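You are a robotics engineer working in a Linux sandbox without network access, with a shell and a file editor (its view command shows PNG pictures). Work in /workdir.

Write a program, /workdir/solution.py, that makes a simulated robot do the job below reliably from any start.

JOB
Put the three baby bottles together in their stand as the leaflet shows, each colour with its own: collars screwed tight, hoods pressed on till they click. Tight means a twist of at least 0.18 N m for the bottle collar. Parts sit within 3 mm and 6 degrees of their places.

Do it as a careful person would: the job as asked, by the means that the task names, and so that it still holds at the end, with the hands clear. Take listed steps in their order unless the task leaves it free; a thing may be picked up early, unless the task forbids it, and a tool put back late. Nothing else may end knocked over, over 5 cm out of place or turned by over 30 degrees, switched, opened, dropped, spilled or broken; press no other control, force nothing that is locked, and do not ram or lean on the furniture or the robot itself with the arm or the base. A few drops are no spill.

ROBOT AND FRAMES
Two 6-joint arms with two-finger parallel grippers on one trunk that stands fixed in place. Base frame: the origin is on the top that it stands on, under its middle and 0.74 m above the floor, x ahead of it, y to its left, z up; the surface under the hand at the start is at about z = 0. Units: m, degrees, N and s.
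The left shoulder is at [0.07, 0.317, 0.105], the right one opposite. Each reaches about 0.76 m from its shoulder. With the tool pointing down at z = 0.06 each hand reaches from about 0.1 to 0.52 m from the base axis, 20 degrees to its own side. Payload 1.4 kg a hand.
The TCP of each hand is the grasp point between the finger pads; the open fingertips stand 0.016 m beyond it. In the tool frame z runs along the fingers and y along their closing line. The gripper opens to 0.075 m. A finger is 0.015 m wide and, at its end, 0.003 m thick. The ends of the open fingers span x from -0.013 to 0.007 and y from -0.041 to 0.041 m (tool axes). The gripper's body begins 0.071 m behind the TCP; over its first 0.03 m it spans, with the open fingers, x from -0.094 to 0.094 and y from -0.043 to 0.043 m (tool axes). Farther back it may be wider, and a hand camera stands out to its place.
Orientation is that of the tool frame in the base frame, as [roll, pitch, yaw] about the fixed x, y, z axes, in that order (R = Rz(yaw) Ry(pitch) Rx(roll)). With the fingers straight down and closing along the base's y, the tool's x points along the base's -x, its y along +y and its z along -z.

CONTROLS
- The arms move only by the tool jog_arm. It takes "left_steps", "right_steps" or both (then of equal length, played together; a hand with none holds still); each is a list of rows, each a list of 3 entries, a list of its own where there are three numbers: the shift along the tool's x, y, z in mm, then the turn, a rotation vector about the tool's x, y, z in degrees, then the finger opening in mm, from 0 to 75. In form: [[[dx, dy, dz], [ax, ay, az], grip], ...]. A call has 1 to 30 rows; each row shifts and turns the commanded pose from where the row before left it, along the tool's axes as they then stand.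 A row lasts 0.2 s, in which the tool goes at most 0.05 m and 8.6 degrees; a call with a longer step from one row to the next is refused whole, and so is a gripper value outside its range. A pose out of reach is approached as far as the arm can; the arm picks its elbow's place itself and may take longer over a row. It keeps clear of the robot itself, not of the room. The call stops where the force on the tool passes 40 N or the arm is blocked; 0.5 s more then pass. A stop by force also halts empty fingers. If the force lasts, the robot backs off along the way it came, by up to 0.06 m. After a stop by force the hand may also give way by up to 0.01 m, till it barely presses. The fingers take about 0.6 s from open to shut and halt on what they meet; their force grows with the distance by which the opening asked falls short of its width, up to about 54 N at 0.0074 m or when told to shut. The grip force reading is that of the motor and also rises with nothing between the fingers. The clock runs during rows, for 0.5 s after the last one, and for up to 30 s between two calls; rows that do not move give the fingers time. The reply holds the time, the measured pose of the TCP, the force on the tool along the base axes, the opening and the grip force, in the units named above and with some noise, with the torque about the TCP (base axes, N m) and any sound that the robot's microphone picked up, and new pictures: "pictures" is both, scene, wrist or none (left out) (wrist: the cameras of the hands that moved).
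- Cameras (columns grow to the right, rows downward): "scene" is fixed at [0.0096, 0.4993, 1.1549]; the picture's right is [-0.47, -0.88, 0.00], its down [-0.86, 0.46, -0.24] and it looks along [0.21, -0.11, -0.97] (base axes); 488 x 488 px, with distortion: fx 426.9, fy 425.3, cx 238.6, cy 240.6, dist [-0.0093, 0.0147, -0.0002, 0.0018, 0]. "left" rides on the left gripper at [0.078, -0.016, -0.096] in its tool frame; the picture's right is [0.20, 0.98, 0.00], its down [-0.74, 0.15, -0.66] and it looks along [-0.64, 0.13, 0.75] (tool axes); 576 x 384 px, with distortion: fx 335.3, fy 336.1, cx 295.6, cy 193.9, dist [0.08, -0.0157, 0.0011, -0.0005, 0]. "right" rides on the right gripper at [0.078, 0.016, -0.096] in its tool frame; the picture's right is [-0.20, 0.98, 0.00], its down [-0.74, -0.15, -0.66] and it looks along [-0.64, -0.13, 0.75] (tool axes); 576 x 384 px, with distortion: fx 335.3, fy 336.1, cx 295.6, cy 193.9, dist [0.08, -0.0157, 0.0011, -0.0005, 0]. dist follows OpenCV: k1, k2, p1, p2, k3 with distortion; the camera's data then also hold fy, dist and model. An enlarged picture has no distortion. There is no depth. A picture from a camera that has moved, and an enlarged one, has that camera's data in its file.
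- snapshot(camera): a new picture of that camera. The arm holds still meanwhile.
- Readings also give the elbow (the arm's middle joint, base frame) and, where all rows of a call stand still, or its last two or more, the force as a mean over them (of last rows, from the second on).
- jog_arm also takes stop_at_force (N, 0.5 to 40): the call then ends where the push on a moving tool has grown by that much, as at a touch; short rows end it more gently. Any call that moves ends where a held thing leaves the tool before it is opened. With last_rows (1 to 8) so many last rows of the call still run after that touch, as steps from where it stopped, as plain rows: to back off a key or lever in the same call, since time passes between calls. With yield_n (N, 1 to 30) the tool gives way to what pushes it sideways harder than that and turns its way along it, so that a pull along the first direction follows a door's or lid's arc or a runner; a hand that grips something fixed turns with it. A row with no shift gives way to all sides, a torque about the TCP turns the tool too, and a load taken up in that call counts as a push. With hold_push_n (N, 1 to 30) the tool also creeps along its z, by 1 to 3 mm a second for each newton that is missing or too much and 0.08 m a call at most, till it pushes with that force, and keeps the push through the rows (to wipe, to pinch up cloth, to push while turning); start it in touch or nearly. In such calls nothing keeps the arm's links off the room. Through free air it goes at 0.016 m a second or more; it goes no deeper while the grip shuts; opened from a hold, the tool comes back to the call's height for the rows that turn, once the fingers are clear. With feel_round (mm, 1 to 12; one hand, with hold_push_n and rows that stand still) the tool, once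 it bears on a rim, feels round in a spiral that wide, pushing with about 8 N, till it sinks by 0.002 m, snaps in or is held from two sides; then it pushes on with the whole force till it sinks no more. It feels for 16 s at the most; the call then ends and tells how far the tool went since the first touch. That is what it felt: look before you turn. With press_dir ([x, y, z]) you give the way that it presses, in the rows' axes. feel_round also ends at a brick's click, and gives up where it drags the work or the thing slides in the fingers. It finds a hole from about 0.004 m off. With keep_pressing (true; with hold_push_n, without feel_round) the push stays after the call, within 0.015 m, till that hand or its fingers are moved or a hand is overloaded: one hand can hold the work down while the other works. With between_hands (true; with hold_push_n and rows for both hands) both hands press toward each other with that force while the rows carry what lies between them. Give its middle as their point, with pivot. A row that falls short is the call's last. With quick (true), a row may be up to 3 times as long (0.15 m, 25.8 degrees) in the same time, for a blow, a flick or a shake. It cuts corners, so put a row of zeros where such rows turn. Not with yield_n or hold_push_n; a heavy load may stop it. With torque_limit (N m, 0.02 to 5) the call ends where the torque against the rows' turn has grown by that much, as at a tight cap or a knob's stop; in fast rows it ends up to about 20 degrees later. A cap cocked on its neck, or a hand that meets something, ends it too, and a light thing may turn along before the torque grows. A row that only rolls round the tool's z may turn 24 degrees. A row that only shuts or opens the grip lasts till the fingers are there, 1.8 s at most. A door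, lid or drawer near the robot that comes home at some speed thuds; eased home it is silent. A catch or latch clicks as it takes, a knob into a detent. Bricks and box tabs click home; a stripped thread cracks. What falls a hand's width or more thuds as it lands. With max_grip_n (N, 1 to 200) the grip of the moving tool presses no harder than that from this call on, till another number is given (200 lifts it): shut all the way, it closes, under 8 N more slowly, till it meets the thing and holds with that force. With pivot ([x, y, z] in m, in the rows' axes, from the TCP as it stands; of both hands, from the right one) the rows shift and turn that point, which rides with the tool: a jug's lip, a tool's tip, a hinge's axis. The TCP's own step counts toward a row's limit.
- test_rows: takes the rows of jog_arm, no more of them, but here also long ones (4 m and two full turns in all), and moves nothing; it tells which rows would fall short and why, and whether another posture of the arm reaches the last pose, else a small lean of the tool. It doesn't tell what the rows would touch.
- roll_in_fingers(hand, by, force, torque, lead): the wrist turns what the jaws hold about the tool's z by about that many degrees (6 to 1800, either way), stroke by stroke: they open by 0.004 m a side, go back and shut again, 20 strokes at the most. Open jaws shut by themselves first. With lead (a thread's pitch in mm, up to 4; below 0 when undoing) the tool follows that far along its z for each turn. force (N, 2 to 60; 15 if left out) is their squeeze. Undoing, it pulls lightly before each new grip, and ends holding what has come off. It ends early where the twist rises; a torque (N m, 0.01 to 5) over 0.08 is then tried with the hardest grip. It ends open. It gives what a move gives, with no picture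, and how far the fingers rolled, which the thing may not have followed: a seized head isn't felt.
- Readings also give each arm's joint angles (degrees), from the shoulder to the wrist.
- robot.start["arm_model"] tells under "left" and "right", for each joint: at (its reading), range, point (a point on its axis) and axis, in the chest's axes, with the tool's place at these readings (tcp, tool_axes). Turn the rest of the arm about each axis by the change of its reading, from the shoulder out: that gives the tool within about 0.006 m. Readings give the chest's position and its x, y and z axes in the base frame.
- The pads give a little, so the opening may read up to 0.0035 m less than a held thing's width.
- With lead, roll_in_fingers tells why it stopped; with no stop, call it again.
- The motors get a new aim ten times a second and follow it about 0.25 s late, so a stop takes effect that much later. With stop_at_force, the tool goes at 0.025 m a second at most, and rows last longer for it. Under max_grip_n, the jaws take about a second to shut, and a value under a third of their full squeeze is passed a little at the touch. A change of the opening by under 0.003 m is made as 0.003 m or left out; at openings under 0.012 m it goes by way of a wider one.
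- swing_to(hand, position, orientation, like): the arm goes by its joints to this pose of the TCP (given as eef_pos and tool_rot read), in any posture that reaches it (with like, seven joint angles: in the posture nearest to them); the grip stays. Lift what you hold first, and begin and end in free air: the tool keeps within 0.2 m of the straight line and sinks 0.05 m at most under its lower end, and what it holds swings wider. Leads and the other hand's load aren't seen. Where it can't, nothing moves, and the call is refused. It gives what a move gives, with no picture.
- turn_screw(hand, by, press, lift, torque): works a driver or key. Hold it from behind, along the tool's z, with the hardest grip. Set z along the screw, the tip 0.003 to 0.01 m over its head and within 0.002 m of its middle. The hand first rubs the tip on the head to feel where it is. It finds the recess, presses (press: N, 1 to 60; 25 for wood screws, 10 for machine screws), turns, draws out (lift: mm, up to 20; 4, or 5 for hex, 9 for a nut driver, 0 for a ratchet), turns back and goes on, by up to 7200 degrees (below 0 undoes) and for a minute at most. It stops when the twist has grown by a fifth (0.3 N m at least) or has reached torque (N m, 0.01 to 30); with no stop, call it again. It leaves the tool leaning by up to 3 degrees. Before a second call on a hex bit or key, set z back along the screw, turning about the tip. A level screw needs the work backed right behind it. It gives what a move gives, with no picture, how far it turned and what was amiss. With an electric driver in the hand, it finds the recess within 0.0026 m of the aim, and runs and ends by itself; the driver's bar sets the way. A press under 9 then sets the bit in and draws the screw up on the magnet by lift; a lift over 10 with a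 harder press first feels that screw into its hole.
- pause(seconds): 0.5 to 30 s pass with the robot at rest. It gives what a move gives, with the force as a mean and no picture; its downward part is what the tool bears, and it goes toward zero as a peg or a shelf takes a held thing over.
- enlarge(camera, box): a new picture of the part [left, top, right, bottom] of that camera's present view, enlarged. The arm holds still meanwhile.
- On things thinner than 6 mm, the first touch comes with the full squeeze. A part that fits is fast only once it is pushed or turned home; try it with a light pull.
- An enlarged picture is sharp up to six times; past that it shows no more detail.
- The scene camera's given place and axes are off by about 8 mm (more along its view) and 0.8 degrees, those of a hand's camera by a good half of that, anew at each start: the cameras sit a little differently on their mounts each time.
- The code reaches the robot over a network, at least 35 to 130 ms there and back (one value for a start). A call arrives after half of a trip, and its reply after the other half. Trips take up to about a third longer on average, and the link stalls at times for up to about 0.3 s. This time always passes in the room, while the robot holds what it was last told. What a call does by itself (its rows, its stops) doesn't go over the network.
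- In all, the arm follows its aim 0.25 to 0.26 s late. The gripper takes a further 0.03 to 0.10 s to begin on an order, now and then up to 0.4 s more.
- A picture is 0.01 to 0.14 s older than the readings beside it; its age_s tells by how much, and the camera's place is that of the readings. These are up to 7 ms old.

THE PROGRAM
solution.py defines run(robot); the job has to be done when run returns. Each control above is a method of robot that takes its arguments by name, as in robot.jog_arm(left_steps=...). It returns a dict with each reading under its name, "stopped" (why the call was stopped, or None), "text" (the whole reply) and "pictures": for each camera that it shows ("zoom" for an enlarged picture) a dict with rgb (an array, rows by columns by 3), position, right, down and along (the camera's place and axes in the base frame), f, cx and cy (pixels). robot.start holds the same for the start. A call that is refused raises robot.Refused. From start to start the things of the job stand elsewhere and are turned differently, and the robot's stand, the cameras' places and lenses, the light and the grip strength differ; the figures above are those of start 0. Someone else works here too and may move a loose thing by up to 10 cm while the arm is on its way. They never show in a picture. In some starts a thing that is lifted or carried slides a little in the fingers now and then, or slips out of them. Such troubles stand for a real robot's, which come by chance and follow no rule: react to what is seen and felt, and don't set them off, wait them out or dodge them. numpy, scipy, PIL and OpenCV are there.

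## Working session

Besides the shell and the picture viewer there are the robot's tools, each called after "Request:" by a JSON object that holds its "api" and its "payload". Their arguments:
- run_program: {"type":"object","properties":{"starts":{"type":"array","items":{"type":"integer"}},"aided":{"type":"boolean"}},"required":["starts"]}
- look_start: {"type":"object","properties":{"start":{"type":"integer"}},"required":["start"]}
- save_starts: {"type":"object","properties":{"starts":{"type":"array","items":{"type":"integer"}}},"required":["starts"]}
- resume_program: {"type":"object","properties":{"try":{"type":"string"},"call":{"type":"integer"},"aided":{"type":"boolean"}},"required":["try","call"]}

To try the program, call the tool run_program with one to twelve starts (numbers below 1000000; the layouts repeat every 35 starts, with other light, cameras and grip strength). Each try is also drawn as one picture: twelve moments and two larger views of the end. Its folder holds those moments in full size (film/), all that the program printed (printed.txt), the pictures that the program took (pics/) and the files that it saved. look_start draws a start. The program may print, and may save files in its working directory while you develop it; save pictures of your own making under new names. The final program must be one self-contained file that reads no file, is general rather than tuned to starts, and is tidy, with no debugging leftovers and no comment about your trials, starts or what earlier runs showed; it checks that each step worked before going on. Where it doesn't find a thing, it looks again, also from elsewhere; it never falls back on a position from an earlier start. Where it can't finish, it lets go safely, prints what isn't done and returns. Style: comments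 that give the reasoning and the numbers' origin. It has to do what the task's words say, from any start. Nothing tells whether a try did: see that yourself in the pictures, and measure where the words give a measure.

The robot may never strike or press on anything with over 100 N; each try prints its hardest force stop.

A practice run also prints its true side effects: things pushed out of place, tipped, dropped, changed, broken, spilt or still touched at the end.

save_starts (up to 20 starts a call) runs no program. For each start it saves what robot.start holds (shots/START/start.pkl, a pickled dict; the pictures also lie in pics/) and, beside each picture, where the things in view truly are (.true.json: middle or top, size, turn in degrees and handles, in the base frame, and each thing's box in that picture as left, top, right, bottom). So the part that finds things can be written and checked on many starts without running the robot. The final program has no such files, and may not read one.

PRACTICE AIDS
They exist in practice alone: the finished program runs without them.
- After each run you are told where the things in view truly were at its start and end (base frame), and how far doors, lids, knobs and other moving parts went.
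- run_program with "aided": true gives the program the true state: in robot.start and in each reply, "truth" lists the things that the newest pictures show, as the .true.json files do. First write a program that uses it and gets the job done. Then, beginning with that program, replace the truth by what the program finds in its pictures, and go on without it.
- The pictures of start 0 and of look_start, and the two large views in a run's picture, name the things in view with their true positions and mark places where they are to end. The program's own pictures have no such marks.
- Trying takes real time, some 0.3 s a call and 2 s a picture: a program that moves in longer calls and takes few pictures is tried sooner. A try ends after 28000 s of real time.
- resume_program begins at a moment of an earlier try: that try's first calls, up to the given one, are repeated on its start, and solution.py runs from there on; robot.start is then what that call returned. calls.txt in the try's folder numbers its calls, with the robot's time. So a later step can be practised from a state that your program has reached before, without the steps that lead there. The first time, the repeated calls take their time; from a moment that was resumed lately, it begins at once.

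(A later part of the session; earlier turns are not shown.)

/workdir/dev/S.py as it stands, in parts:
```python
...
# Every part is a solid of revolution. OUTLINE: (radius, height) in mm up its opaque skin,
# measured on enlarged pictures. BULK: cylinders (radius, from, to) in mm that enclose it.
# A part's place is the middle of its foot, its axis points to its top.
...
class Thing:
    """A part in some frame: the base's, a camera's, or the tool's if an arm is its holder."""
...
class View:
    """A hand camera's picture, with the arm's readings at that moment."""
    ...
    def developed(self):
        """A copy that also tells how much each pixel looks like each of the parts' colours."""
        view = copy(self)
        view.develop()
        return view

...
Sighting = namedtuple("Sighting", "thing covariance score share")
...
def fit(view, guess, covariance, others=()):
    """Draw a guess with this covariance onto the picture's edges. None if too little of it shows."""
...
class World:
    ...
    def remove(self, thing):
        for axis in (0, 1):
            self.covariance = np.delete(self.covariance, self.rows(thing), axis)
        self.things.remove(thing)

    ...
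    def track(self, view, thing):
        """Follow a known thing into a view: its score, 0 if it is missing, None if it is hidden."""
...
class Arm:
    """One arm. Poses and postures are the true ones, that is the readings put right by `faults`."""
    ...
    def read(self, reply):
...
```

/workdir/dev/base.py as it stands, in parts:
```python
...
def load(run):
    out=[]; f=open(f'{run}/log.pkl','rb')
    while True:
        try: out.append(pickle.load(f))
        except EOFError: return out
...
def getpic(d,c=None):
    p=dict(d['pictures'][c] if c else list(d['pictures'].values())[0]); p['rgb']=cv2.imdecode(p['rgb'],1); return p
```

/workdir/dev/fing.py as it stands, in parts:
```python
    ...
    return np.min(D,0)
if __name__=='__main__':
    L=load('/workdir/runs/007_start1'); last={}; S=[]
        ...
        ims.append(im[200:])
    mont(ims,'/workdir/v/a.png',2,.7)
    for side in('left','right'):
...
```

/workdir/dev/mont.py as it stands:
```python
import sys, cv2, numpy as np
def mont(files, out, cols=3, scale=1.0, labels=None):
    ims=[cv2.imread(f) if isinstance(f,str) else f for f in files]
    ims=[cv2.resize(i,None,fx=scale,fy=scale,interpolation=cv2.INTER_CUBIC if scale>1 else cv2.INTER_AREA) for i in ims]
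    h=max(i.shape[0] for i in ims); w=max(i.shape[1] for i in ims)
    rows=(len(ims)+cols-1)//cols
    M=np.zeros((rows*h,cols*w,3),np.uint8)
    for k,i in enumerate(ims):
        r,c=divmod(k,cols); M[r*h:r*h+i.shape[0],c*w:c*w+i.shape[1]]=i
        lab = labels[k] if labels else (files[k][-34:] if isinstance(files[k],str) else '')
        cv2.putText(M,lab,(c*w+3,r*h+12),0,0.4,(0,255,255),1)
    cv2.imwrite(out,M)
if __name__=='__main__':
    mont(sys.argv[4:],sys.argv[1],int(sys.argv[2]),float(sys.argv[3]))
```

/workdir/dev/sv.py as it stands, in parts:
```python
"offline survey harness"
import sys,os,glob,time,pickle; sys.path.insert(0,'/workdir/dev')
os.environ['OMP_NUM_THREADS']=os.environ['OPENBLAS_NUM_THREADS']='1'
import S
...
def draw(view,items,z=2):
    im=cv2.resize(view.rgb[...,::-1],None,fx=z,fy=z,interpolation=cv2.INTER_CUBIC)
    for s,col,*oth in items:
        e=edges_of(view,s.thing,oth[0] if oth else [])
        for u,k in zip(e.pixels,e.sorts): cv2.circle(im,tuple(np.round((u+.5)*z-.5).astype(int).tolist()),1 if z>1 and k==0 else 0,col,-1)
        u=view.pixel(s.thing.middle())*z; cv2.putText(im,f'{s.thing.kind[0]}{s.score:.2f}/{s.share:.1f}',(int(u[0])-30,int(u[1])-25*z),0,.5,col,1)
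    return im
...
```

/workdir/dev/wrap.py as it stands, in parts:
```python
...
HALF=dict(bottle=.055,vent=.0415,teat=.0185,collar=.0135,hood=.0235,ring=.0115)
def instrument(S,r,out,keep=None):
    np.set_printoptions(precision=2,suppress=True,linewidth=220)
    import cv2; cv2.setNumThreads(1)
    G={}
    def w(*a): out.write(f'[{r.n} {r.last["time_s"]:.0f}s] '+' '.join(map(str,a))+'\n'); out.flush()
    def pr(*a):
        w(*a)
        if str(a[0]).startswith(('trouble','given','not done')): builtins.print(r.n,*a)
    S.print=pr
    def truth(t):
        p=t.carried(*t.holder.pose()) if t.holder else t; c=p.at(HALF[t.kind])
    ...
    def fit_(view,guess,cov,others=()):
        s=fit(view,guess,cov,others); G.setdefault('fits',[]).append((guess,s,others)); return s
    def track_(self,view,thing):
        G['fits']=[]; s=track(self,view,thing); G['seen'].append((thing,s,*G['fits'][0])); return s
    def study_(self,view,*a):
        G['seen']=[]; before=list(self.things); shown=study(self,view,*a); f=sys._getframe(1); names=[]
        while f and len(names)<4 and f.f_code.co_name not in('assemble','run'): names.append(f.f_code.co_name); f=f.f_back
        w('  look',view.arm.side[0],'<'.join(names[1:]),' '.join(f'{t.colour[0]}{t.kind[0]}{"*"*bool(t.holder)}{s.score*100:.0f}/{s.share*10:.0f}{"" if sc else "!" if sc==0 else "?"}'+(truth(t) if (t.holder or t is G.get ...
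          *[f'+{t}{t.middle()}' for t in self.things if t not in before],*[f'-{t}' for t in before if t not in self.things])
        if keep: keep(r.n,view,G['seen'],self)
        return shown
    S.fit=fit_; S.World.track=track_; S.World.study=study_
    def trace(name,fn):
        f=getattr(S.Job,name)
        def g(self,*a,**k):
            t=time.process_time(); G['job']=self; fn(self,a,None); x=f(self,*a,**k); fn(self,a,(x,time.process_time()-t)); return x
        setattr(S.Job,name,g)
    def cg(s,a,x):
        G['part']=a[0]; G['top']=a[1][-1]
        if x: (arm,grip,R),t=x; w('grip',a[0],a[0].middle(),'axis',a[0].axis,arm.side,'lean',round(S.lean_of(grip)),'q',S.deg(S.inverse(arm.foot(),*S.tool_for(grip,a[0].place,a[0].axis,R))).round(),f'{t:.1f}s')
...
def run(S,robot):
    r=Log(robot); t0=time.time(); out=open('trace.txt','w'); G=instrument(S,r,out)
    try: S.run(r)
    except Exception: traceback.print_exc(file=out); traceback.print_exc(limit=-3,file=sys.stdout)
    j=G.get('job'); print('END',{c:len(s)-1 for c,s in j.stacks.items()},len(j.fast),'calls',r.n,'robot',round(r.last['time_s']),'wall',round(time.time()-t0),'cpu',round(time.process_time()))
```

Request:
{"api": "run_program", "payload": {"starts": [1,2], "aided": true}}

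```text
start 1: the program ran to its end; ended at 646 s after 429 calls; force stops 0; side effects: feeder teat0 is still touched; picture: runs/018_start1/film.png
truly, at the start (base frame, m): bottle stand middle [0.311, -0.221, 0.016], turned -153.0 degrees; bottle teat middle [0.202, 0.136, 0.023], turned 79.0 degrees; baby bottle middle [0.455, 0.182, 0.063], turned 14.0 degrees; bottle vent middle [0.325, -0.038, 0.017], turned -119.0 degrees; bottle teat middle [0.392, 0.021, 0.027], turned 151.0 degrees; baby bottle middle [0.206, 0.277, 0.026], turned 4.0 degrees; bottle vent middle [0.465, 0.014, 0.02], turned -56.0 degrees; bottle teat middle [0.53, -0.002, 0.027], turned -52.0 degrees; bottle collar middle [0.48, -0.435, 0.022], turned -71.0 degrees; teat hood middle [0.375, -0.646, 0.032], turned 25.0 degrees; bottle collar middle [0.276, -0.575, 0.022], turned 8.0 degrees; teat hood middle [0.449, -0.54, 0.032], turned 101.0 degrees; bottle collar middle [0.4, -0.426, 0.021], turned -10.0 degrees; teat hood middle [0.185, -0.662, 0.028], turned 166.0 degrees; drying board middle [0.375, 0.085, 0.022], turned -90.0 degrees; yellow towel middle [0.284, 0.496, 0.015], its own corners [[0.179, 0.369, 0.001], [0.37, 0.378, 0.002], [0.381, 0.619, 0.001], [0.188, 0.613, 0.001]], 33% lying open
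truly, at the end (base frame, m): bottle stand middle [0.311, -0.221, 0.016], turned -153.0 degrees; baby bottle middle [0.389, -0.181, 0.064], turned -130.0 degrees; bottle vent middle [0.389, -0.18, 0.091], turned 110.0 degrees; bottle teat middle [0.104, -0.471, 0.189], turned -144.0 degrees; baby bottle middle [0.311, -0.221, 0.064], turned -29.0 degrees; bottle vent middle [0.31, -0.221, 0.091], turned 42.0 degrees; bottle teat middle [0.392, 0.022, 0.027], turned 150.0 degrees; baby bottle middle [0.233, -0.261, 0.064], turned 158.0 degrees; bottle vent middle [0.465, 0.015, 0.02], turned -57.0 degrees; bottle teat middle [0.53, -0.002, 0.027], turned -52.0 degrees; bottle collar middle [0.48, -0.435, 0.022], turned -71.0 degrees; teat hood middle [0.375, -0.646, 0.032], turned 25.0 degrees; bottle collar middle [0.276, -0.575, 0.022], turned 8.0 degrees; teat hood middle [0.449, -0.54, 0.032], turned 101.0 degrees; bottle collar middle [0.4, -0.426, 0.021], turned -10.0 degrees; teat hood middle [0.185, -0.662, 0.028], turned 166.0 degrees
157 trouble: the pink ring is no longer where it was
166 trouble: the pink ring is no longer where it was
168 trouble: the right arm does not reach
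177 trouble: the pink ring is no longer where it was
179 trouble: the right arm does not reach
236 trouble: the right arm does not reach
239 trouble: the right arm does not reach
242 trouble: the right arm does not reach
325 trouble: the right arm does not reach
328 trouble: the right arm does not reach
331 trouble: the right arm does not reach
334 trouble: the right arm does not reach
337 trouble: the right arm does not reach
340 trouble: the right arm does not reach
343 trouble: the right arm does not reach
365 trouble: the blue vent is no longer where it was
373 trouble: the blue vent is no longer where it was
375 trouble: the right arm does not reach
383 trouble: the blue vent is no longer where it was
385 trouble: the right arm does not reach
393 trouble: the blue vent is no longer where it was
395 trouble: the right arm does not reach
402 trouble: the blue vent is no longer where it was
404 trouble: the right arm does not reach
420 trouble: the right arm does not reach
422 trouble: the right arm does not reach
423 trouble: the right arm does not reach
424 trouble: the right arm does not reach
425 trouble: the right arm does not reach
426 trouble: the right arm does not reach
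427 trouble: the right arm does not reach
END {'green': 2, 'pink': 2, 'yellow': 1} 0 calls 429 robot 646 wall 617 cpu 68

start 2: the program ran to its end; ended at 302 s after 143 calls; force stops 0; side effects: feeder bottle pink is still touched; picture: runs/018_start2/film.png
truly, at the start (base frame, m): bottle stand middle [0.374, 0.225, 0.016], turned -72.0 degrees; baby bottle middle [0.31, 0.734, 0.026], turned 2.0 degrees; bottle vent middle [0.114, 0.434, 0.012], turned 172.0 degrees; bottle teat middle [0.187, 0.473, 0.027], turned -59.0 degrees; baby bottle middle [0.565, 0.492, 0.026], turned 93.0 degrees; bottle vent middle [0.397, 0.605, 0.02], turned -7.0 degrees; bottle teat middle [0.369, 0.449, 0.027], turned 28.0 degrees; baby bottle middle [0.076, 0.549, 0.026], turned -82.0 degrees; bottle vent middle [0.291, 0.452, 0.02], turned 163.0 degrees; bottle teat middle [0.461, 0.417, 0.027], turned -118.0 degrees; bottle collar middle [0.462, -0.045, 0.022], turned -46.0 degrees; teat hood middle [0.322, -0.051, 0.032], turned -173.0 degrees; teat hood middle [0.329, 0.018, 0.032], turned 86.0 degrees; bottle collar middle [0.312, -0.23, 0.019], turned -67.0 degrees; teat hood middle [0.179, -0.166, 0.032], turned 163.0 degrees; drying board middle [0.325, -0.095, 0.004], turned -90.0 degrees
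truly, at the end (base frame, m): bottle stand middle [0.374, 0.225, 0.016], turned -72.0 degrees; baby bottle middle [0.119, 0.494, 0.198], turned -7.0 degrees; bottle vent middle [0.114, 0.434, 0.012], turned 172.0 degrees; bottle teat middle [0.187, 0.473, 0.027], turned -59.0 degrees; baby bottle middle [0.565, 0.492, 0.026], turned 93.0 degrees; bottle vent middle [0.397, 0.605, 0.02], turned -7.0 degrees; bottle teat middle [0.369, 0.449, 0.027], turned 28.0 degrees; baby bottle middle [0.076, 0.549, 0.026], turned -82.0 degrees; bottle vent middle [0.291, 0.452, 0.02], turned 163.0 degrees; bottle teat middle [0.461, 0.417, 0.027], turned -118.0 degrees; bottle collar middle [0.462, -0.045, 0.022], turned -46.0 degrees; teat hood middle [0.322, -0.051, 0.032], turned -173.0 degrees; teat hood middle [0.329, 0.018, 0.032], turned 86.0 degrees; bottle collar middle [0.312, -0.23, 0.019], turned -67.0 degrees; drying board middle [0.325, 0.535, 0.022], turned -90.0 degrees
107 trouble: the left arm does not reach
119 trouble: the left arm does not reach
120 trouble: the left arm does not reach
121 trouble: the left arm does not reach
122 trouble: the left arm does not reach
123 trouble: the left arm does not reach
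124 trouble: the left arm does not reach
125 trouble: the left arm does not reach
126 trouble: the left arm does not reach
127 trouble: the left arm does not reach
128 trouble: the left arm does not reach
129 trouble: the left arm does not reach
130 trouble: the left arm does not reach
131 trouble: the left arm does not reach
132 trouble: the left arm does not reach
133 trouble: the left arm does not reach
134 trouble: the left arm does not reach
135 trouble: the left arm does not reach
136 trouble: the left arm does not reach
137 trouble: the left arm does not reach
138 trouble: the left arm does not reach
139 trouble: the left arm does not reach
140 trouble: the left arm does not reach
141 trouble: the left arm does not reach
END {'green': 0, 'pink': 0, 'yellow': 0} 0 calls 143 robot 302 wall 242 cpu 44
```

```bash
cd /workdir; grep -v "sweep<survey\|look . survey" runs/018_start1/trace.txt | cut -c1-260 | head -90
```

```text
[16 33s]   look l g  +beige teat[0.2  0.13 0.02] +blue vent[ 0.24 -0.05  0.03] +blue vent[ 0.3  -0.05  0.03] +yellow bottle[0.21 0.28 0.03]
[16 33s]   look l g bv97/6 bt90/5 +blue vent[ 0.47 -0.02  0.03] +pink bottle[0.32 0.02 0.09]
[16 33s]   look l g bv95/10 bv94/10 bv39/7! bt91/10 +beige teat[0.39 0.02 0.02] +blue vent[0.45 0.   0.03] +pink ring[ 0.39 -0.18  0.03] -blue vent
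[16 33s]   look l g yb88/5 +green bottle[0.45 0.18 0.08]
[16 33s]   look l g bt90/4 yb98/6 gb87/10
[16 33s]   look l g bv20/10! bv96/5 bv85/10 pr66/10 pb89/6 bt68/10 +beige teat[ 0.54 -0.    0.01] +green ring[ 0.31 -0.23  0.02] +yellow ring[ 0.23 -0.27  0.02]
[29 64s]   look r g bv88/10 bv95/10 pr74/8 bv92/10 yr91/10 gr75/6 gb81/8 bt86/4 pb93/7 bt77/10 +green ring[ 0.32 -0.23  0.01] +yellow collar[ 0.4  -0.42  0.02] -green ring
[29 64s]   look r g bv94/8 bv78/6 pr79/10 yc87/10 gr89/10 bt85/9 +pink collar[ 0.48 -0.43  0.02]
[29 64s]   look r g bv80/9 bv92/10 bv90/3 bt83/10 bt84/10 gb90/10 pb92/10
[29 64s]   look r g bv95/4 pr90/8 yr61/10 gr91/10 bt83/10
[29 64s]   look r g bv93/10 bv95/4 bv76/5 bt85/10 pb88/4 bt28/4? gb81/10 bt80/4
[29 64s]   look r g bv98/10 pr89/10 bt67/10 gb89/6 bt85/10
[99 211s] survey 25s cpu leaflet [ 0.56 -0.44  0.01] pegs [0.27 0.08 0.37 0.08 0.48 0.08] missing set() 18
[101 216s]   look l inspect<find<add_part gb86/10
[101 216s] grip green bottle [0.46 0.18 0.07] axis [ 0.02 -0.    1.  ] left lean 40 q [-17.   5. 116.  20.  -1.  -1.] 0.1s
[103 219s]   look l pick<add_part gb88/6 e(-0.1,0.7,-3.3) t1/0 bt84/7
[110 229s]   look l watch<pick<add_part gb*91/8 e(-0.9,1.0,-2.4) t1/0 bt80/7
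[110 229s] put green bottle lean 40 open 0.051 q [-66.  42.  64.  35.  -3.  -4.]
[112 233s]   look l watch<line_up<put gb*95/8 e(-0.3,2.8,0.7) t0/1 yc1/7! pc29/4? gc77/10 ph90/10 yh97/5
[115 235s]   look l watch<line_up<put gb*93/8 e(-0.4,1.6,0.6) t0/1 pr82/6 gr37/3? gc83/10 ph93/9 yh98/3 yc0/4?
[118 238s]   look l watch<line_up<put gb*94/8 e(-0.4,1.5,0.8) t0/1 pr78/5 gc87/10 ph90/10 yh99/3 yc0/4?
[123 242s]   look l watch<line_up<put gb*94/8 e(-0.6,1.1,0.2) t0/1 pr77/6 gr35/3? gc91/10 ph84/10 yc13/4?
[127 245s]   look l watch<line_up<put gb*94/8 e(-0.8,1.1,-0.2) t0/1 pr74/6 gr39/3? gc93/10 ph88/10 yh98/3 yc11/4?
[129 246s]   look l watch<line_up<put gb*94/8 e(-1.8,0.5,0.0) t0/1 pr78/7 gr40/4? gc94/10 ph90/9 yc12/4?
[132 249s]   look l watch<line_up<put gb*95/8 e(-1.3,1.0,0.1) t0/1 pr76/7 gr40/4? gc91/10 ph94/9 yh99/3 yc0/4?
[133 251s] let_go off [-0.97 -0.05 -0.29] F [ 1.  -2.2  6.3] 
[136 254s]   look l sits<g<add_part pc42/10! gc77/10 ph93/8 yh96/4 gh69/10 yc50/10! gb84/6 e(-1.2,-0.1,1.6) t1/0
[136 254s] sits True [0.26 0.46 1.4 ] tilt 1.5
[136 254s] green bottle placed
[138 260s]   look l inspect<find<add_part bv96/10 bt93/10 yb86/6 pb89/10 bt82/10 bt85/10
[138 260s] grip pink bottle [0.31 0.04 0.08] axis [0.02 0.   1.  ] right lean 25 q [53. 20. 92. 44.  1.  5.] 0.2s
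[141 270s]   look r pick<add_part bv98/10 pb91/8 e(-0.9,0.6,-1.0) t1/0 bt55/10 bt80/10
[147 279s]   look r watch<pick<add_part pb*94/8 e(-0.9,0.5,0.3) t1/1 bv98/10 bt50/10 bt81/10
[147 279s] put pink bottle lean 25 open 0.0513 q [ 21.   5. 111.  41.   9.  20.]
[149 282s]   look r watch<line_up<put pb*90/8 e(-0.7,-0.0,-0.8) t1/0 pr44/5? pc95/6 bt87/10
[152 284s]   look r watch<line_up<put pb*87/9 e(-0.8,-0.4,-1.5) t0/1 pr35/5? pc94/5 bt85/10
[157 288s]   look r watch<line_up<put pb*87/8 e(-1.8,0.1,-1.0) t0/1 pr48/6! pc92/5 bt81/9
[157 288s] trouble: the pink ring is no longer where it was
[159 292s] put pink bottle lean 25 open 0.0513 q [ 21.   6. 111.  41.   9.  19.]
[161 293s]   look r watch<line_up<put pb*90/9 e(-1.7,-0.5,-1.3) t1/0 pc95/6 pr39/4? bt86/10
[163 294s]   look r watch<line_up<put pb*88/8 e(-2.2,-0.5,-1.3) t0/1 pc92/5 pr35/6? bt85/10
[166 296s]   look r watch<line_up<put pb*87/9 e(-1.9,-0.1,-1.7) t0/1 pc90/5 pr46/6! bt77/10
[166 296s] trouble: the pink ring is no longer where it was
[168 300s] set_down pink bottle
[168 300s] trouble: the right arm does not reach
[169 302s] put pink bottle lean 25 open 0.0513 q [ 21.   6. 111.  41.   9.  19.]
[171 303s]   look r watch<line_up<put pb*91/8 e(-1.4,-0.5,-0.6) t1/0 pc94/6 pr42/4? bt87/10
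[173 304s]   look r watch<line_up<put pb*89/8 e(-1.7,-0.3,-0.9) t0/1 pc91/5 pr34/6? bt82/10
[177 308s]   look r watch<line_up<put pb*87/9 e(-2.2,-0.4,-1.2) t0/1 pc91/5 pr50/6! bt82/10
[177 308s] trouble: the pink ring is no longer where it was
[179 311s] set_down pink bottle
[179 311s] trouble: the right arm does not reach
[180 312s] put pink bottle lean 25 open 0.051 q [ 21.   6. 111.  41.   9.  19.]
[182 314s]   look r watch<line_up<put pb*89/9 e(-1.2,-0.7,-1.1) t1/0 pc94/6 pr41/4? bt85/10
[185 316s]   look r watch<line_up<put pb*89/9 e(-0.9,-0.1,-0.9) t0/1 pc92/5 pr35/6? bt85/10
[190 320s]   look r watch<line_up<put pb*87/9 e(-1.9,-0.2,-1.0) t0/1 pc91/5 pr49/6? bt82/10
[191 323s] let_go off [-1.42 -0.77  0.29] F [-0.3  0.6  1. ] 
[194 326s]   look r sits<g<add_part pc93/5 bt80/10 pb82/7 e(-1.9,-0.5,0.3) t1/0
[194 326s] sits True [-0.44 -0.61  1.  ] tilt 1.0
[194 326s] pink bottle placed
[197 333s]   look l inspect<find<add_part yb98/10
[197 333s] grip yellow bottle [0.2  0.29 0.03] axis [-0.08  1.    0.  ] left lean 50 q [ 46.   3. 143.  63.  28. -41.] 0.1s
[199 336s]   look l pick<add_part yb96/10 e(-1.9,0.6,1.5) t90/90
[204 344s]   look l watch<pick<add_part yb*92/9 e(-0.7,1.0,1.8) t90/89
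[204 344s] put yellow bottle lean 51 open 0.051 q [-77.  37.  78.  15. -13. -11.]
[207 352s]   look l watch<line_up<put yb*94/9 e(-0.6,0.9,1.6) t0/1 pc58/10 gc89/10 ph65/10 yh95/10 gh23/9! yc17/10! gb97/7 -yellow collar
[210 355s]   look l watch<line_up<put yb*97/9 e(-0.2,0.4,1.3) t0/1 pc68/10 gc94/10 ph71/8 yh95/10 gh9/5? gb98/8
[215 359s]   look l watch<line_up<put yb*98/9 e(-0.7,1.0,1.7) t0/1 gr53/5 pc69/10 gc91/10 ph62/9 yh96/10 gh6/8! gb98/8
[219 362s]   look l watch<line_up<put yb*98/9 e(-0.6,1.0,1.2) t0/1 gr51/5 pc66/10 gc92/10 ph63/9 yh95/10 gh6/8! gb98/8 -green hood
[223 366s]   look l watch<line_up<put yb*97/9 e(-1.1,0.6,1.3) t0/1 gr47/4? pc68/10 gc92/10 ph63/9 yh95/10 gb97/7
[227 369s]   look l watch<line_up<put yb*98/9 e(-0.6,1.2,1.7) t0/1 gr53/5 pc65/10 gc92/10 ph65/9 yh95/10 gb97/8
[231 374s] let_go off [-0.19  1.12  1.45] F [ 0.  -0.2  1. ] 
[234 378s]   look l sits<g<add_part pc76/10 gc85/10 ph91/10 yh95/10 gb96/6 yb89/5 e(-1.4,0.0,2.2) t1/0
[234 378s] sits True [0.48 1.05 1.62] tilt 1.2
[234 378s] yellow bottle placed
[236 383s]   look l inspect<find<add_part bv94/10 bv80/10 bv93/10 pr95/4 bt69/4? bt86/9
[236 383s] grip blue vent [0.44 0.01 0.02] axis [-0.92 -0.34  0.21] right lean -55 q [ 59. 106.  28. 225.  81. 158.] 0.1s
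[236 383s] trouble: the right arm does not reach
[239 387s]   look l inspect<find<add_part bv82/10 bv90/9 bv97/10 e(-1.3,1.1,-2.9) t78/78 pr49/8! bt73/5 bt89/10 pb58/9
[239 387s] grip blue vent [0.44 0.01 0.02] axis [-0.92 -0.34  0.22] right lean -55 q [ 59. 106.  28. 225.  81. 157.] 0.1s
[239 387s] trouble: the right arm does not reach
[242 391s]   look l inspect<find<add_part bv95/10 e(-1.3,1.0,-2.9) t78/78 bt62/10 bt89/4
[242 391s] grip blue vent [0.44 0.01 0.02] axis [-0.92 -0.34  0.22] right lean -55 q [ 59. 106.  27. 226.  81. 157.] 0.9s
[242 391s] trouble: the right arm does not reach
[245 396s]   look l inspect<find<add_part bv94/8 bv93/10 gr82/7 pc93/10 pr71/9 bt89/6 gb79/10 pb70/10 yb62/3 e(-1.2,0.1,0.9) t0/0 +yellow collar[ 0.4  -0.42  0.02]
[245 396s] grip blue vent [ 0.31 -0.03  0.02] axis [-0.82  0.47  0.32] right lean -45 q [55. 29. 90. 66. 27. 81.] 0.1s
[248 407s]   look r pick<add_part bv97/3 bv93/10 e(-1.9,-0.5,-1.2) t71/72 bv82/8 yr69/3 gr76/10 pc86/10 yc0/3? pr66/8 bt44/10! bt56/7 gb88/10 e(-1.7,0.1,-0.2) t1/0 pb86/4
[255 417s]   look r watch<pick<add_part bv*76/7 e(3.0,0.1,0.1) t77/72 bv87/9 yr70/3 gr75/10 pc82/10 yc0/4? pr67/9 bt79/10 gb90/10 e(-1.8,0.0,-0.3) t1/0 pb83/6 bt33/10! -beige teat
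[255 417s] put blue vent lean -51 open 0.035 q [ 55.  -9. 134.  56.  51. -84.]
[257 423s]   look r watch<line_up<put bv*93/7 e(-3.6,2.7,-2.9) t4/9 bv92/10 yr10/4? gr49/3? pr8/3? yc89/4 bt84/10
```

```bash
cd /workdir; python3 - <<'E'
import re
s=open('dev/wrap.py').read()
s=s.replace("def instrument(S,r,out,keep=None):","def plain(t): return (t.kind,t.colour,t.place.copy(),t.axis.copy())\ndef instrument(S,r,out,looks):")
s=s.replace("G.setdefault('fits',[]).append((guess,s,others)); return s","G.setdefault('fits',[]).append((guess,s,others)); G.setdefault('covs',[]).append(cov); return s")
s=s.replace("G['fits']=[]; s=track(self,view,thing); G['seen'].append((thing,s,*G['fits'][0])); return s","""G['fits']=[]; G['covs']=[]; s=track(self,view,thing); G['seen'].append((thing,s,*G['fits'][0])); g,f,o=G['fits'][0]
        G['rec'].append(dict(guess=plain(g),cov=G['covs'][0],fit=f and plain(f.thing),score=f and f.score,share=f and f.share,others=[plain(x) for x in o],res=s,held=bool(thing.holder),seated=thing.seated)); return s""")
s=s.replace("G['seen']=[]; before","G['seen']=[]; G['rec']=[]; before")
s=s.replace("        if keep: keep(r.n,view,G['seen'],self)\n","        a=view.arm; pickle.dump(dict(n=view.n,side=a.side,faults=a.faults,mount=a.mount,wood=a.wood,motors=view.motors,slack=view.slack,opening=view.opening,rec=G['rec'],where=names[1:],things=[(plain(t),t.holder and t.holder.side,t.seated,t.credit) for t in self.things]),looks); looks.flush()\n")
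s=s.replace("    S.fit=fit_;","    vi=S.View.__init__\n    def vi_(self,*a): vi(self,*a); self.n=r.n\n    S.View.__init__=vi_\n    S.fit=fit_;")
s=s.replace("G=instrument(S,r,out)","G=instrument(S,r,out,open('looks.pkl','wb'))")
s=s.replace("w('  look',view.arm.side[0],'<'.join(names[1:]),","w('  look',view.arm.side[0],view.n if view.n!=r.n else '','<'.join([x for x in names[1:] if x not in('g','add_part')][:2]),")
s=s.replace("""        if str(a[0]).startswith(('trouble','given','not done')): builtins.print(r.n,*a)""","""        if str(a[0]).startswith(('trouble','given','not done')):
            G['troubles']=G.get('troubles',0)+1
            if G['troubles']<4 or not str(a[0]).startswith('trouble'): builtins.print(r.n,*a)""")
s=s.replace("'calls',r.n,","'troubles',G.get('troubles',0),'calls',r.n,")
open('dev/wrap.py','w').write(s)
E
cat > dev/replay.py <<'E'
"replay a run's log through its own (or the current) source"
import os,sys,types; os.environ['OMP_NUM_THREADS']=os.environ['OPENBLAS_NUM_THREADS']='1'
sys.path.insert(0,'/workdir/dev')
import wrap,pickle,traceback
from base import load,getpic
class Done(BaseException): pass
class Replay:
    class Refused(Exception): pass
    def __init__(s,run,stop=10**9): s.L=load(run); s.start=s.dec(s.L[0][3]); s.n=0; s.last=dict(s.start); s.stop=stop
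    def dec(s,d): d=dict(d); d['pictures']={c:getpic(d,c) for c in d['pictures']}; return d
    def __getattr__(s,name):
        def f(**k):
            s.n+=1
            if s.n>=len(s.L) or s.n>s.stop: raise Done
            if s.L[s.n][1]!=name: print('diverged at',s.n); raise Done
            r=s.dec(s.L[s.n][3]); s.last.update(r); return r
        return f
def replay(run,stop=10**9,src=None,out='/tmp/replay'):
    S=types.ModuleType('S'); f=src or run+'/S.py'; exec(compile(open(f).read(),f,'exec'),S.__dict__)
    r=Replay(run,stop); os.makedirs(out,exist_ok=True); G=wrap.instrument(S,r,open(out+'/trace.txt','w'),open(out+'/looks.pkl','wb'))
    try: S.run(r)
    except Done: pass
    return S,G['job']
if __name__=='__main__': replay(sys.argv[1],out=sys.argv[1])
E
cat > dev/lk.py <<'E'
"show looks of a run: lk.py RUN n1 n2 ... [-r refit] [-z zoom] [-c x0,y0,x1,y1]"
import sys,glob; sys.path.insert(0,'/workdir/dev')
from sv import *
def looks(run):
    out={}; f=open(run+'/looks.pkl','rb')
    while True:
        try: d=pickle.load(f); out[d['n']]=d
        except EOFError: return out
def find(run): return run if '/' in run else sorted(glob.glob(f'/workdir/runs/*{run}'))[-1]
class FA:
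    foot=Arm.foot; camera=Arm.camera
def view_of(L,d):
    a=FA(); a.__dict__.update({k:d[k] for k in 'side faults mount wood motors slack opening'.split()})
    return View(a,getpic(L[d['n']][3],d['side'])).developed()
def items(v,d,refit):
    out=[]
    for r in d['rec']:
        o=[Thing(*x) for x in r['others']]
        s=fit(v,Thing(*r['guess']),r['cov'],o) if refit else r['fit'] and Sighting(Thing(*r['fit']),None,r['score'],r['share'])
        if s and s.share>.2: out.append((s,(0,0,255) if s.score<.5 else (255,0,0),o))
    return out
if __name__=='__main__':
    a=sys.argv[1:]; opt=lambda k,d: (a.pop(a.index(k)+1),a.remove(k))[0] if k in a else d
    z=int(opt('-z',1)); c=opt('-c',None); cols=int(opt('-n',2)); refit='-r' in a and not a.remove('-r'); raw='-p' in a and not a.remove('-p')
    run=find(a[0]); L=load(run); K=looks(run); ims=[]
    for n in map(int,a[1:]):
        n=max(k for k in K if k<=n); d=K[n]; v=view_of(L,d)
        for it in [items(v,d,refit)]+[[]]*raw:
            im=draw(v,it,z)
            if c: x0,y0,x1,y1=[z*int(x) for x in c.split(',')]; im=im[y0:y1,x0:x1].copy()
            else: im=im[:345*z]
            cv2.putText(im,str(n),(4,16),0,.6,(255,255,255),2); ims.append(im)
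    cols=min(cols,len(ims)); ims+=[0*ims[0]]*(-len(ims)%cols)
    cv2.imwrite('/workdir/v/a.png',np.vstack([np.hstack(ims[i:i+cols]) for i in range(0,len(ims),cols)]))
E
cp runs/018_start1/trace.txt /tmp/t0.txt; (python3 dev/replay.py runs/018_start2 | tail -3) & python3 dev/replay.py runs/018_start1 | tail -3; wait; wc -l /tmp/t0.txt runs/018_start1/trace.txt; python3 dev/lk.py 018_start1 112 157 136 210 -z 1
```

```text
107 trouble: the left arm does not reach
119 trouble: the left arm does not reach
120 trouble: the left arm does not reach
157 trouble: the pink ring is no longer where it was
166 trouble: the pink ring is no longer where it was
168 trouble: the right arm does not reach
  236 /tmp/t0.txt
  236 runs/018_start1/trace.txt
  472 total
```

View /workdir/v/a.png

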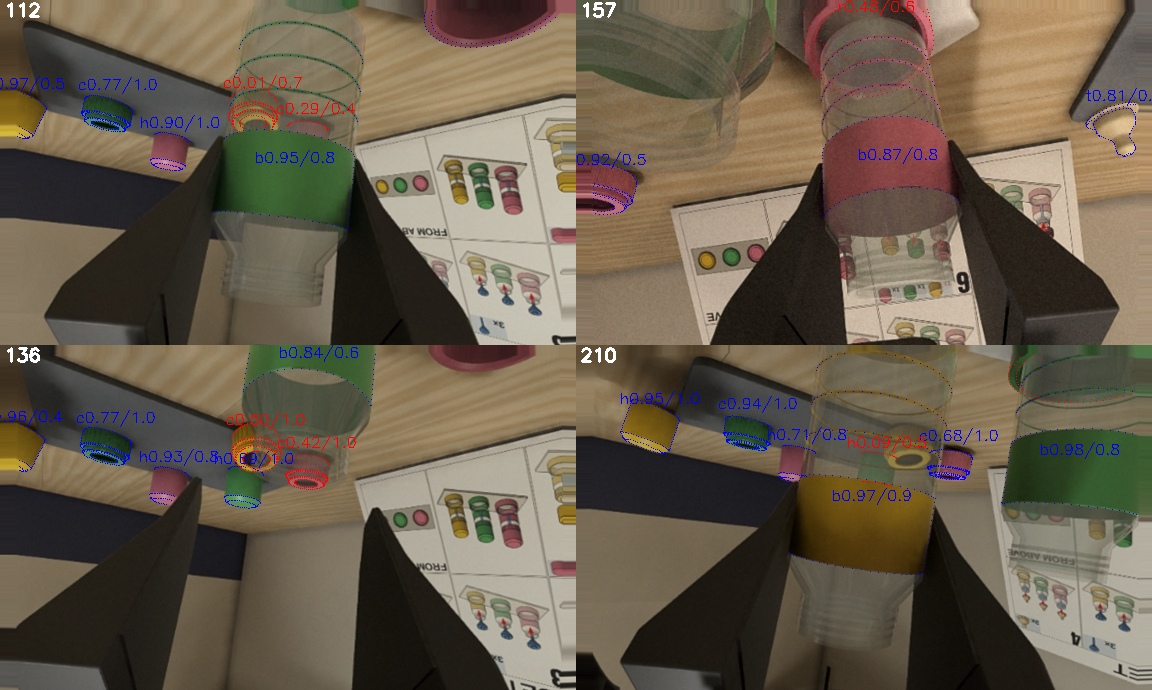

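```bash
cd /workdir; sed -n '/^\[255 /,$p' runs/018_start1/trace.txt | cut -c1-230 | grep -v "not reach" | awk 'NR<34 || NR>75' | head -75
```

```text
[255 417s]   look r  watch<pick bv*76/7 e(3.0,0.1,0.1) t77/72 bv87/9 yr70/3 gr75/10 pc82/10 yc0/4? pr67/9 bt79/10 gb90/10 e(-1.8,0.0,-0.3) t1/0 pb83/6 bt33/10! -beige teat
[255 417s] put blue vent lean -51 open 0.035 q [ 55.  -9. 134.  56.  51. -84.]
[257 423s]   look r  watch<line_up bv*93/7 e(-3.6,2.7,-2.9) t4/9 bv92/10 yr10/4? gr49/3? pr8/3? yc89/4 bt84/10
[259 425s]   look r  watch<line_up bv*91/7 e(-5.1,3.7,-3.4) t3/11 bv94/10 yr8/4? gr41/4? yc83/6 pr13/3? bt79/10
[261 427s]   look r  watch<line_up bv*88/7 e(-5.1,4.5,-3.8) t1/13 bv94/10 yr6/3? gr46/4? yc87/8 bt83/10
[264 429s]   look r  watch<line_up bv*90/7 e(-5.4,4.2,-3.6) t1/14 bv94/10 yr6/3? gr42/5? pc100/4 yc88/9 bt78/10
[272 438s]   look r  watch<line_up bv*89/7 e(-9.7,6.4,-5.1) t1/20 bv95/9 yr12/5? gr73/3 yc71/3 pr36/4? bt75/5 gb51/3 e(-2.8,1.0,-1.3) t1/1 pb75/9
[275 440s]   look r  watch<line_up bv*91/7 e(-9.4,6.3,-4.5) t2/20 bv95/7 yr13/5? gr69/4 yc94/3 pr36/4? bt80/4 gb46/3? e(-2.7,2.0,-1.3) t1/2 pb71/9
[278 443s]   look r  watch<line_up bv*93/8 e(-8.8,7.2,-3.9) t1/19 bv95/4 yr12/4? gr71/4 yc86/3 pr33/5? gb52/3 e(-1.8,1.1,-0.3) t1/1 pb72/10
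[282 446s]   look r  watch<line_up bv*92/7 e(-8.0,7.5,-3.4) t1/19 bv95/3 yr10/4? gr58/5 yc80/3 pr34/5? pb69/10
[286 452s] let_go off [-1.94 -1.37  6.35] F [0.  0.3 2.4] 
[289 455s]   look r  sits bv94/10 gr49/6? pc95/4 yc85/10 bv92/10 e(-1.0,0.1,-1.9) t1/0 pr70/4 bt85/10 pb47/4?
[289 455s] sits True [-1.03 -0.83 -1.57] tilt 0.8
[289 455s] blue vent placed
[291 458s]   look r  inspect<find bv96/10 bv93/10 bt87/10 bt83/10 +beige teat[0.39 0.03 0.01]
[291 458s] grip blue vent [ 0.25 -0.03  0.02] axis [0.21 0.93 0.3 ] right lean 65 q [ 62.  31.  89.  65.  11. -12.] 0.1s
[293 461s]   look r  pick bv94/7 e(-2.4,-0.0,0.3) t73/72 bv97/10 bt79/10 bt77/9
[300 472s]   look r  watch<pick bv*86/8 e(-0.6,2.2,-2.2) t69/72 bv96/10 bt74/10 bt86/10
[300 472s] put blue vent lean 61 open 0.0347 q [ 26. -23. 144.  -1.  14.   8.]
[302 476s]   look r  watch<line_up bv*82/7 e(3.9,0.0,-1.3) t2/3
[305 478s]   look r  watch<line_up bv*78/7 e(3.2,0.3,-1.1) t2/1
[307 479s]   look r  watch<line_up bv*79/7 e(2.9,0.2,-1.3) t3/0
[311 482s]   look r  watch<line_up bv*77/7 e(3.3,0.1,-1.5) t0/3
[316 488s]   look r  watch<line_up bv*21/6! e(1.6,-0.6,-1.2) t0/3 bv38/4? pb74/4 e(-1.8,1.0,-1.7) t2/0
[317 488s]   look r  watch<line_up bv*28/6! e(1.5,-0.6,-1.2) t0/3 bv40/4? pb75/4 e(-1.7,1.0,-1.8) t2/0
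[318 490s] let_go off [-0.06  1.38  7.38] F [0.2 0.2 1. ] 
[321 494s]   look r  sits 
[323 498s]   look r  inspect<sits bv90/10 bv64/10 bv62/10 e(-1.3,-0.5,-2.0) t1/0 pr61/5 bt78/10 gb62/3 pb56/10 e(-2.1,0.8,-1.8) t2/0 bt87/10
[323 498s] sits True [-0.36  0.69 -0.23] tilt 1.3
[323 498s] blue vent placed
[325 501s]   look r  inspect<find bv84/10 bt73/10 bt77/8
[325 501s] grip blue vent [0.44 0.01 0.02] axis [-0.92 -0.34  0.22] right lean -55 q [ 59. 106.  29. 225.  82. 158.] 1.0s
[328 508s]   look r  inspect<find bv96/10 e(-1.9,1.1,-3.0) t77/78 bt79/9 bt86/10
[395 608s] set_down beige teat
[396 609s] put beige teat lean 15 open 0.0092 q [ 21. -10. 103.  71.  -1. -29.]
[398 611s]   look r  watch<line_up bt*33/7! e(7.3,5.7,-10.3) t1/11 bv91/8 bv75/3 bv65/8 e(-1.2,0.5,-0.9) t0/0 bt47/5? pb62/4 bt86/10
[399 611s]   look r  watch<line_up bt*43/7! e(7.3,5.6,-10.3) t1/11 bv87/8 bv77/3 bv66/8 e(-1.2,0.4,-0.9) t0/0 bt47/5? pb60/4 bt86/10
[401 612s]   look r  watch<line_up bt*31/8! e(7.6,5.7,-9.7) t0/11 bv88/8 pr40/3? bv63/3 bv49/8! e(-1.2,0.4,-0.9) t0/0 bt82/3 gb48/5? pb58/3 bt87/10
[402 612s]   look r  watch<line_up bt*32/7! e(7.0,5.7,-10.0) t0/11 bv83/8 pr35/3? bv62/3 bv49/8! e(-1.2,0.4,-0.9) t0/0 bt60/3 gb43/5? pb58/3 bt84/10
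[402 612s] trouble: the blue vent is no longer where it was
[404 616s] set_down beige teat
[405 618s] put beige teat lean 15 open 0.0092 q [ 22.   9.  84.  70.  -1. -28.]
[407 619s]   look r  watch<line_up bt*44/9! e(7.8,5.1,-11.1) t1/11 bv87/10 bv60/8 bt82/6 bt80/10
[408 619s]   look r  watch<line_up bt*39/9! e(7.7,5.1,-11.1) t1/11 bv81/10 bv62/8 bt79/6 bt87/10
[411 622s]   look r  watch<line_up bt*61/7 e(21.1,14.3,-29.0) t6/11 bv83/10 bv48/8! bt83/8 pb69/6 bt82/10
[414 625s]   look r  watch<line_up bt*42/8! e(19.1,16.2,-30.1) t0/9 bv80/10 pr33/3? bv46/8! bt91/4 pb59/7 bt87/10
[415 625s]   look r  watch<line_up bt*39/8! e(19.2,16.1,-30.1) t0/9 bv79/10 pr36/3? bv44/7! bt88/4 pb58/7 bt83/10
[419 629s]   look r  watch<line_up bt*46/8! e(19.0,15.9,-29.5) t0/10 bv82/10 pr46/4? bv33/7! pb75/10 bt88/10
[420 629s]   look r  watch<line_up bt*51/8 e(19.3,16.9,-33.6) t10/9 bv81/10 pr44/4? bv35/7! bt80/3 pb70/10 bt86/10
[422 632s] set_down beige teat
[423 634s] set_down beige teat
[424 635s] set_down beige teat
[425 636s] set_down beige teat
[426 638s] set_down beige teat
[427 639s] set_down beige teat
```

```bash
cd /workdir; sed -n '/^\[346 /,/^\[366 /p' runs/018_start1/trace.txt | cut -c1-200; python3 dev/lk.py 018_start1 255 264 282 311 316 358 361 398 419 -z 1 -n 3 -c 60,0,520,335
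```

```text
(no output)
```

View /workdir/v/a.png

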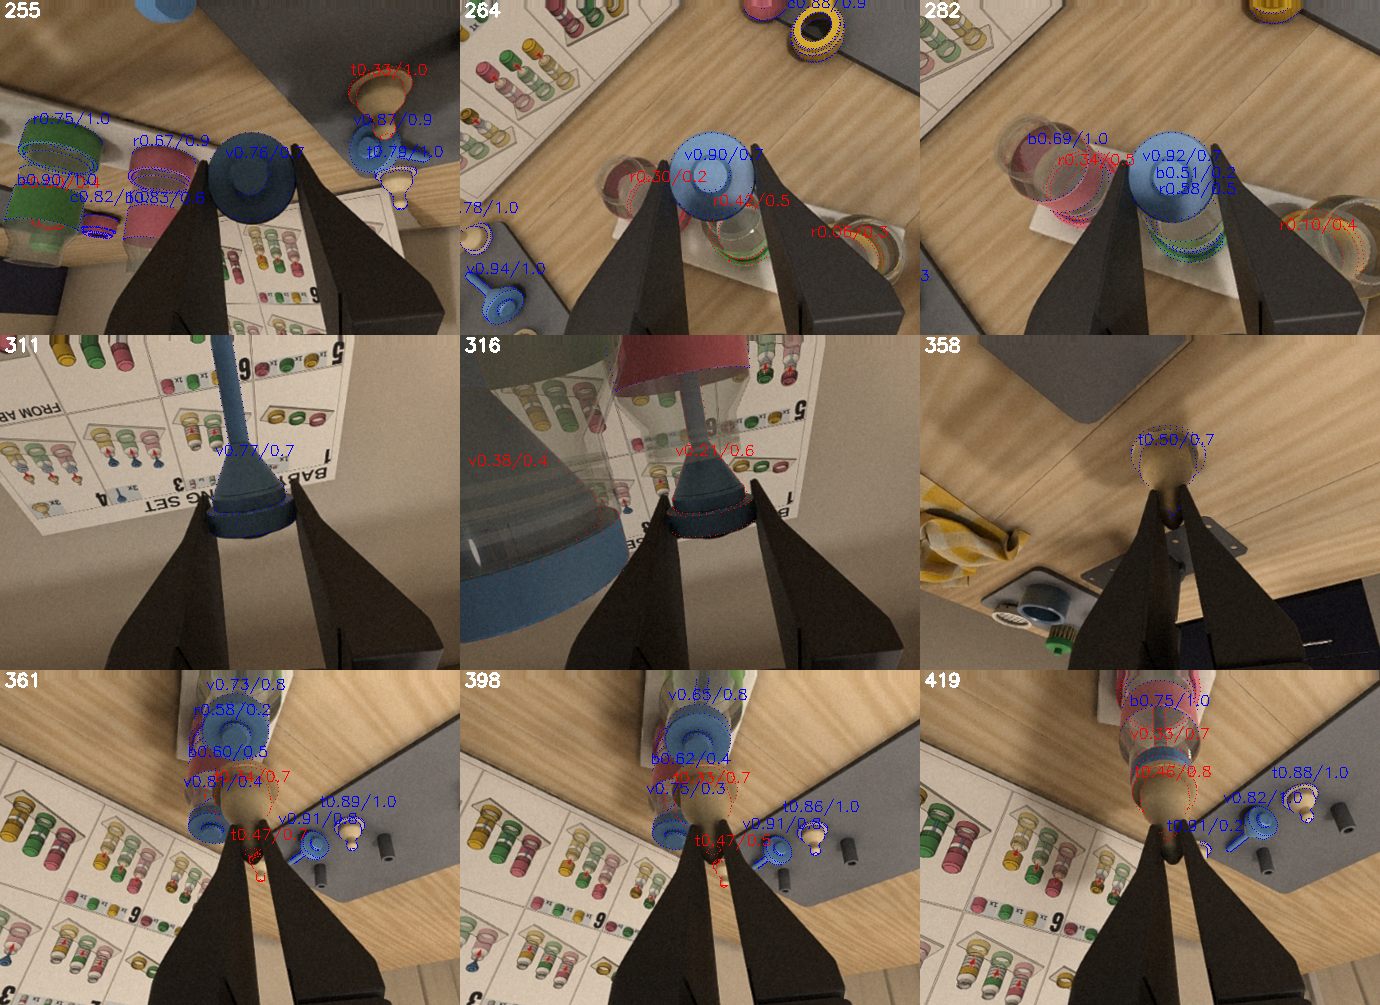

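```bash
cd /workdir; awk '{n=substr($1,2)+0} n>=343 && n<=366' runs/018_start1/trace.txt | cut -c1-200; python3 dev/lk.py 018_start1 350 358 361 -z 3 -n 3 -p -c 220,60,370,220
```

```text
[343 533s]   look r  inspect<find bv95/10 e(-2.0,1.1,-2.9) t77/78 pr61/6 bv95/10 bt81/10 bt81/10
[343 533s] grip blue vent [0.44 0.01 0.02] axis [-0.92 -0.34  0.22] right lean -55 q [ 59. 106.  28. 225.  82. 158.] 1.0s
[343 533s] trouble: the right arm does not reach
[347 545s]   look l  inspect<find bv74/10 e(-1.9,1.0,-2.8) t77/78 pr63/9 yr44/10! gr60/10 bv30/6? bt88/10 bt85/10 gb71/10 pb72/7 yb75/8 e(-2.2,1.5,1.0) t0/0 bt78/10 +beige teat[ 0.4  -0.01 -0.01]
[347 545s] grip beige teat [0.2  0.14 0.02] axis [-0.29  0.03  0.96] right lean 25 q [ 74.  35.  77.  56.  -7. -72.] 0.2s
[351 560s]   look r  pick bt72/10 e(-2.4,2.0,2.0) t17/18
[357 569s]   look r  watch<pick bt*41/8! e(-1.7,2.3,2.2) t17/16
[358 569s]   look r  watch<pick bt*50/7 e(-6.4,9.3,-8.9) t5/16
[358 569s] put beige teat lean 15 open 0.0092 q [ 21. -10. 103.  71.  -1. -29.]
[360 573s]   look r  watch<line_up bt*31/8! e(8.2,5.6,-10.4) t0/11 bv90/8 bv75/8 e(-1.5,0.7,-0.6) t1/0 bv81/4 bt46/7! pb66/5 bt88/10 bt12/10! -beige teat
[361 573s]   look r  watch<line_up bt*34/7! e(8.2,5.6,-10.4) t0/11 bv91/8 bv73/8 e(-1.5,0.6,-0.7) t1/0 bv81/4 pb60/5 bt89/10 bt47/7!
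[364 577s]   look r  watch<line_up bt*18/8! e(8.1,5.9,-10.8) t0/11 bv87/9 pr38/3? bv46/8! e(-1.5,0.6,-0.7) t1/0 bv63/3 gb46/6? pb55/3 bt82/10 bt50/3?
[365 577s]   look r  watch<line_up bt*20/9! e(7.3,5.8,-10.7) t0/11 bv86/9 pr36/3? bv63/3 bv46/8! e(-1.5,0.6,-0.7) t1/0 gb50/6? pb49/3? bt82/10 bt51/3
[365 577s] trouble: the blue vent is no longer where it was
```

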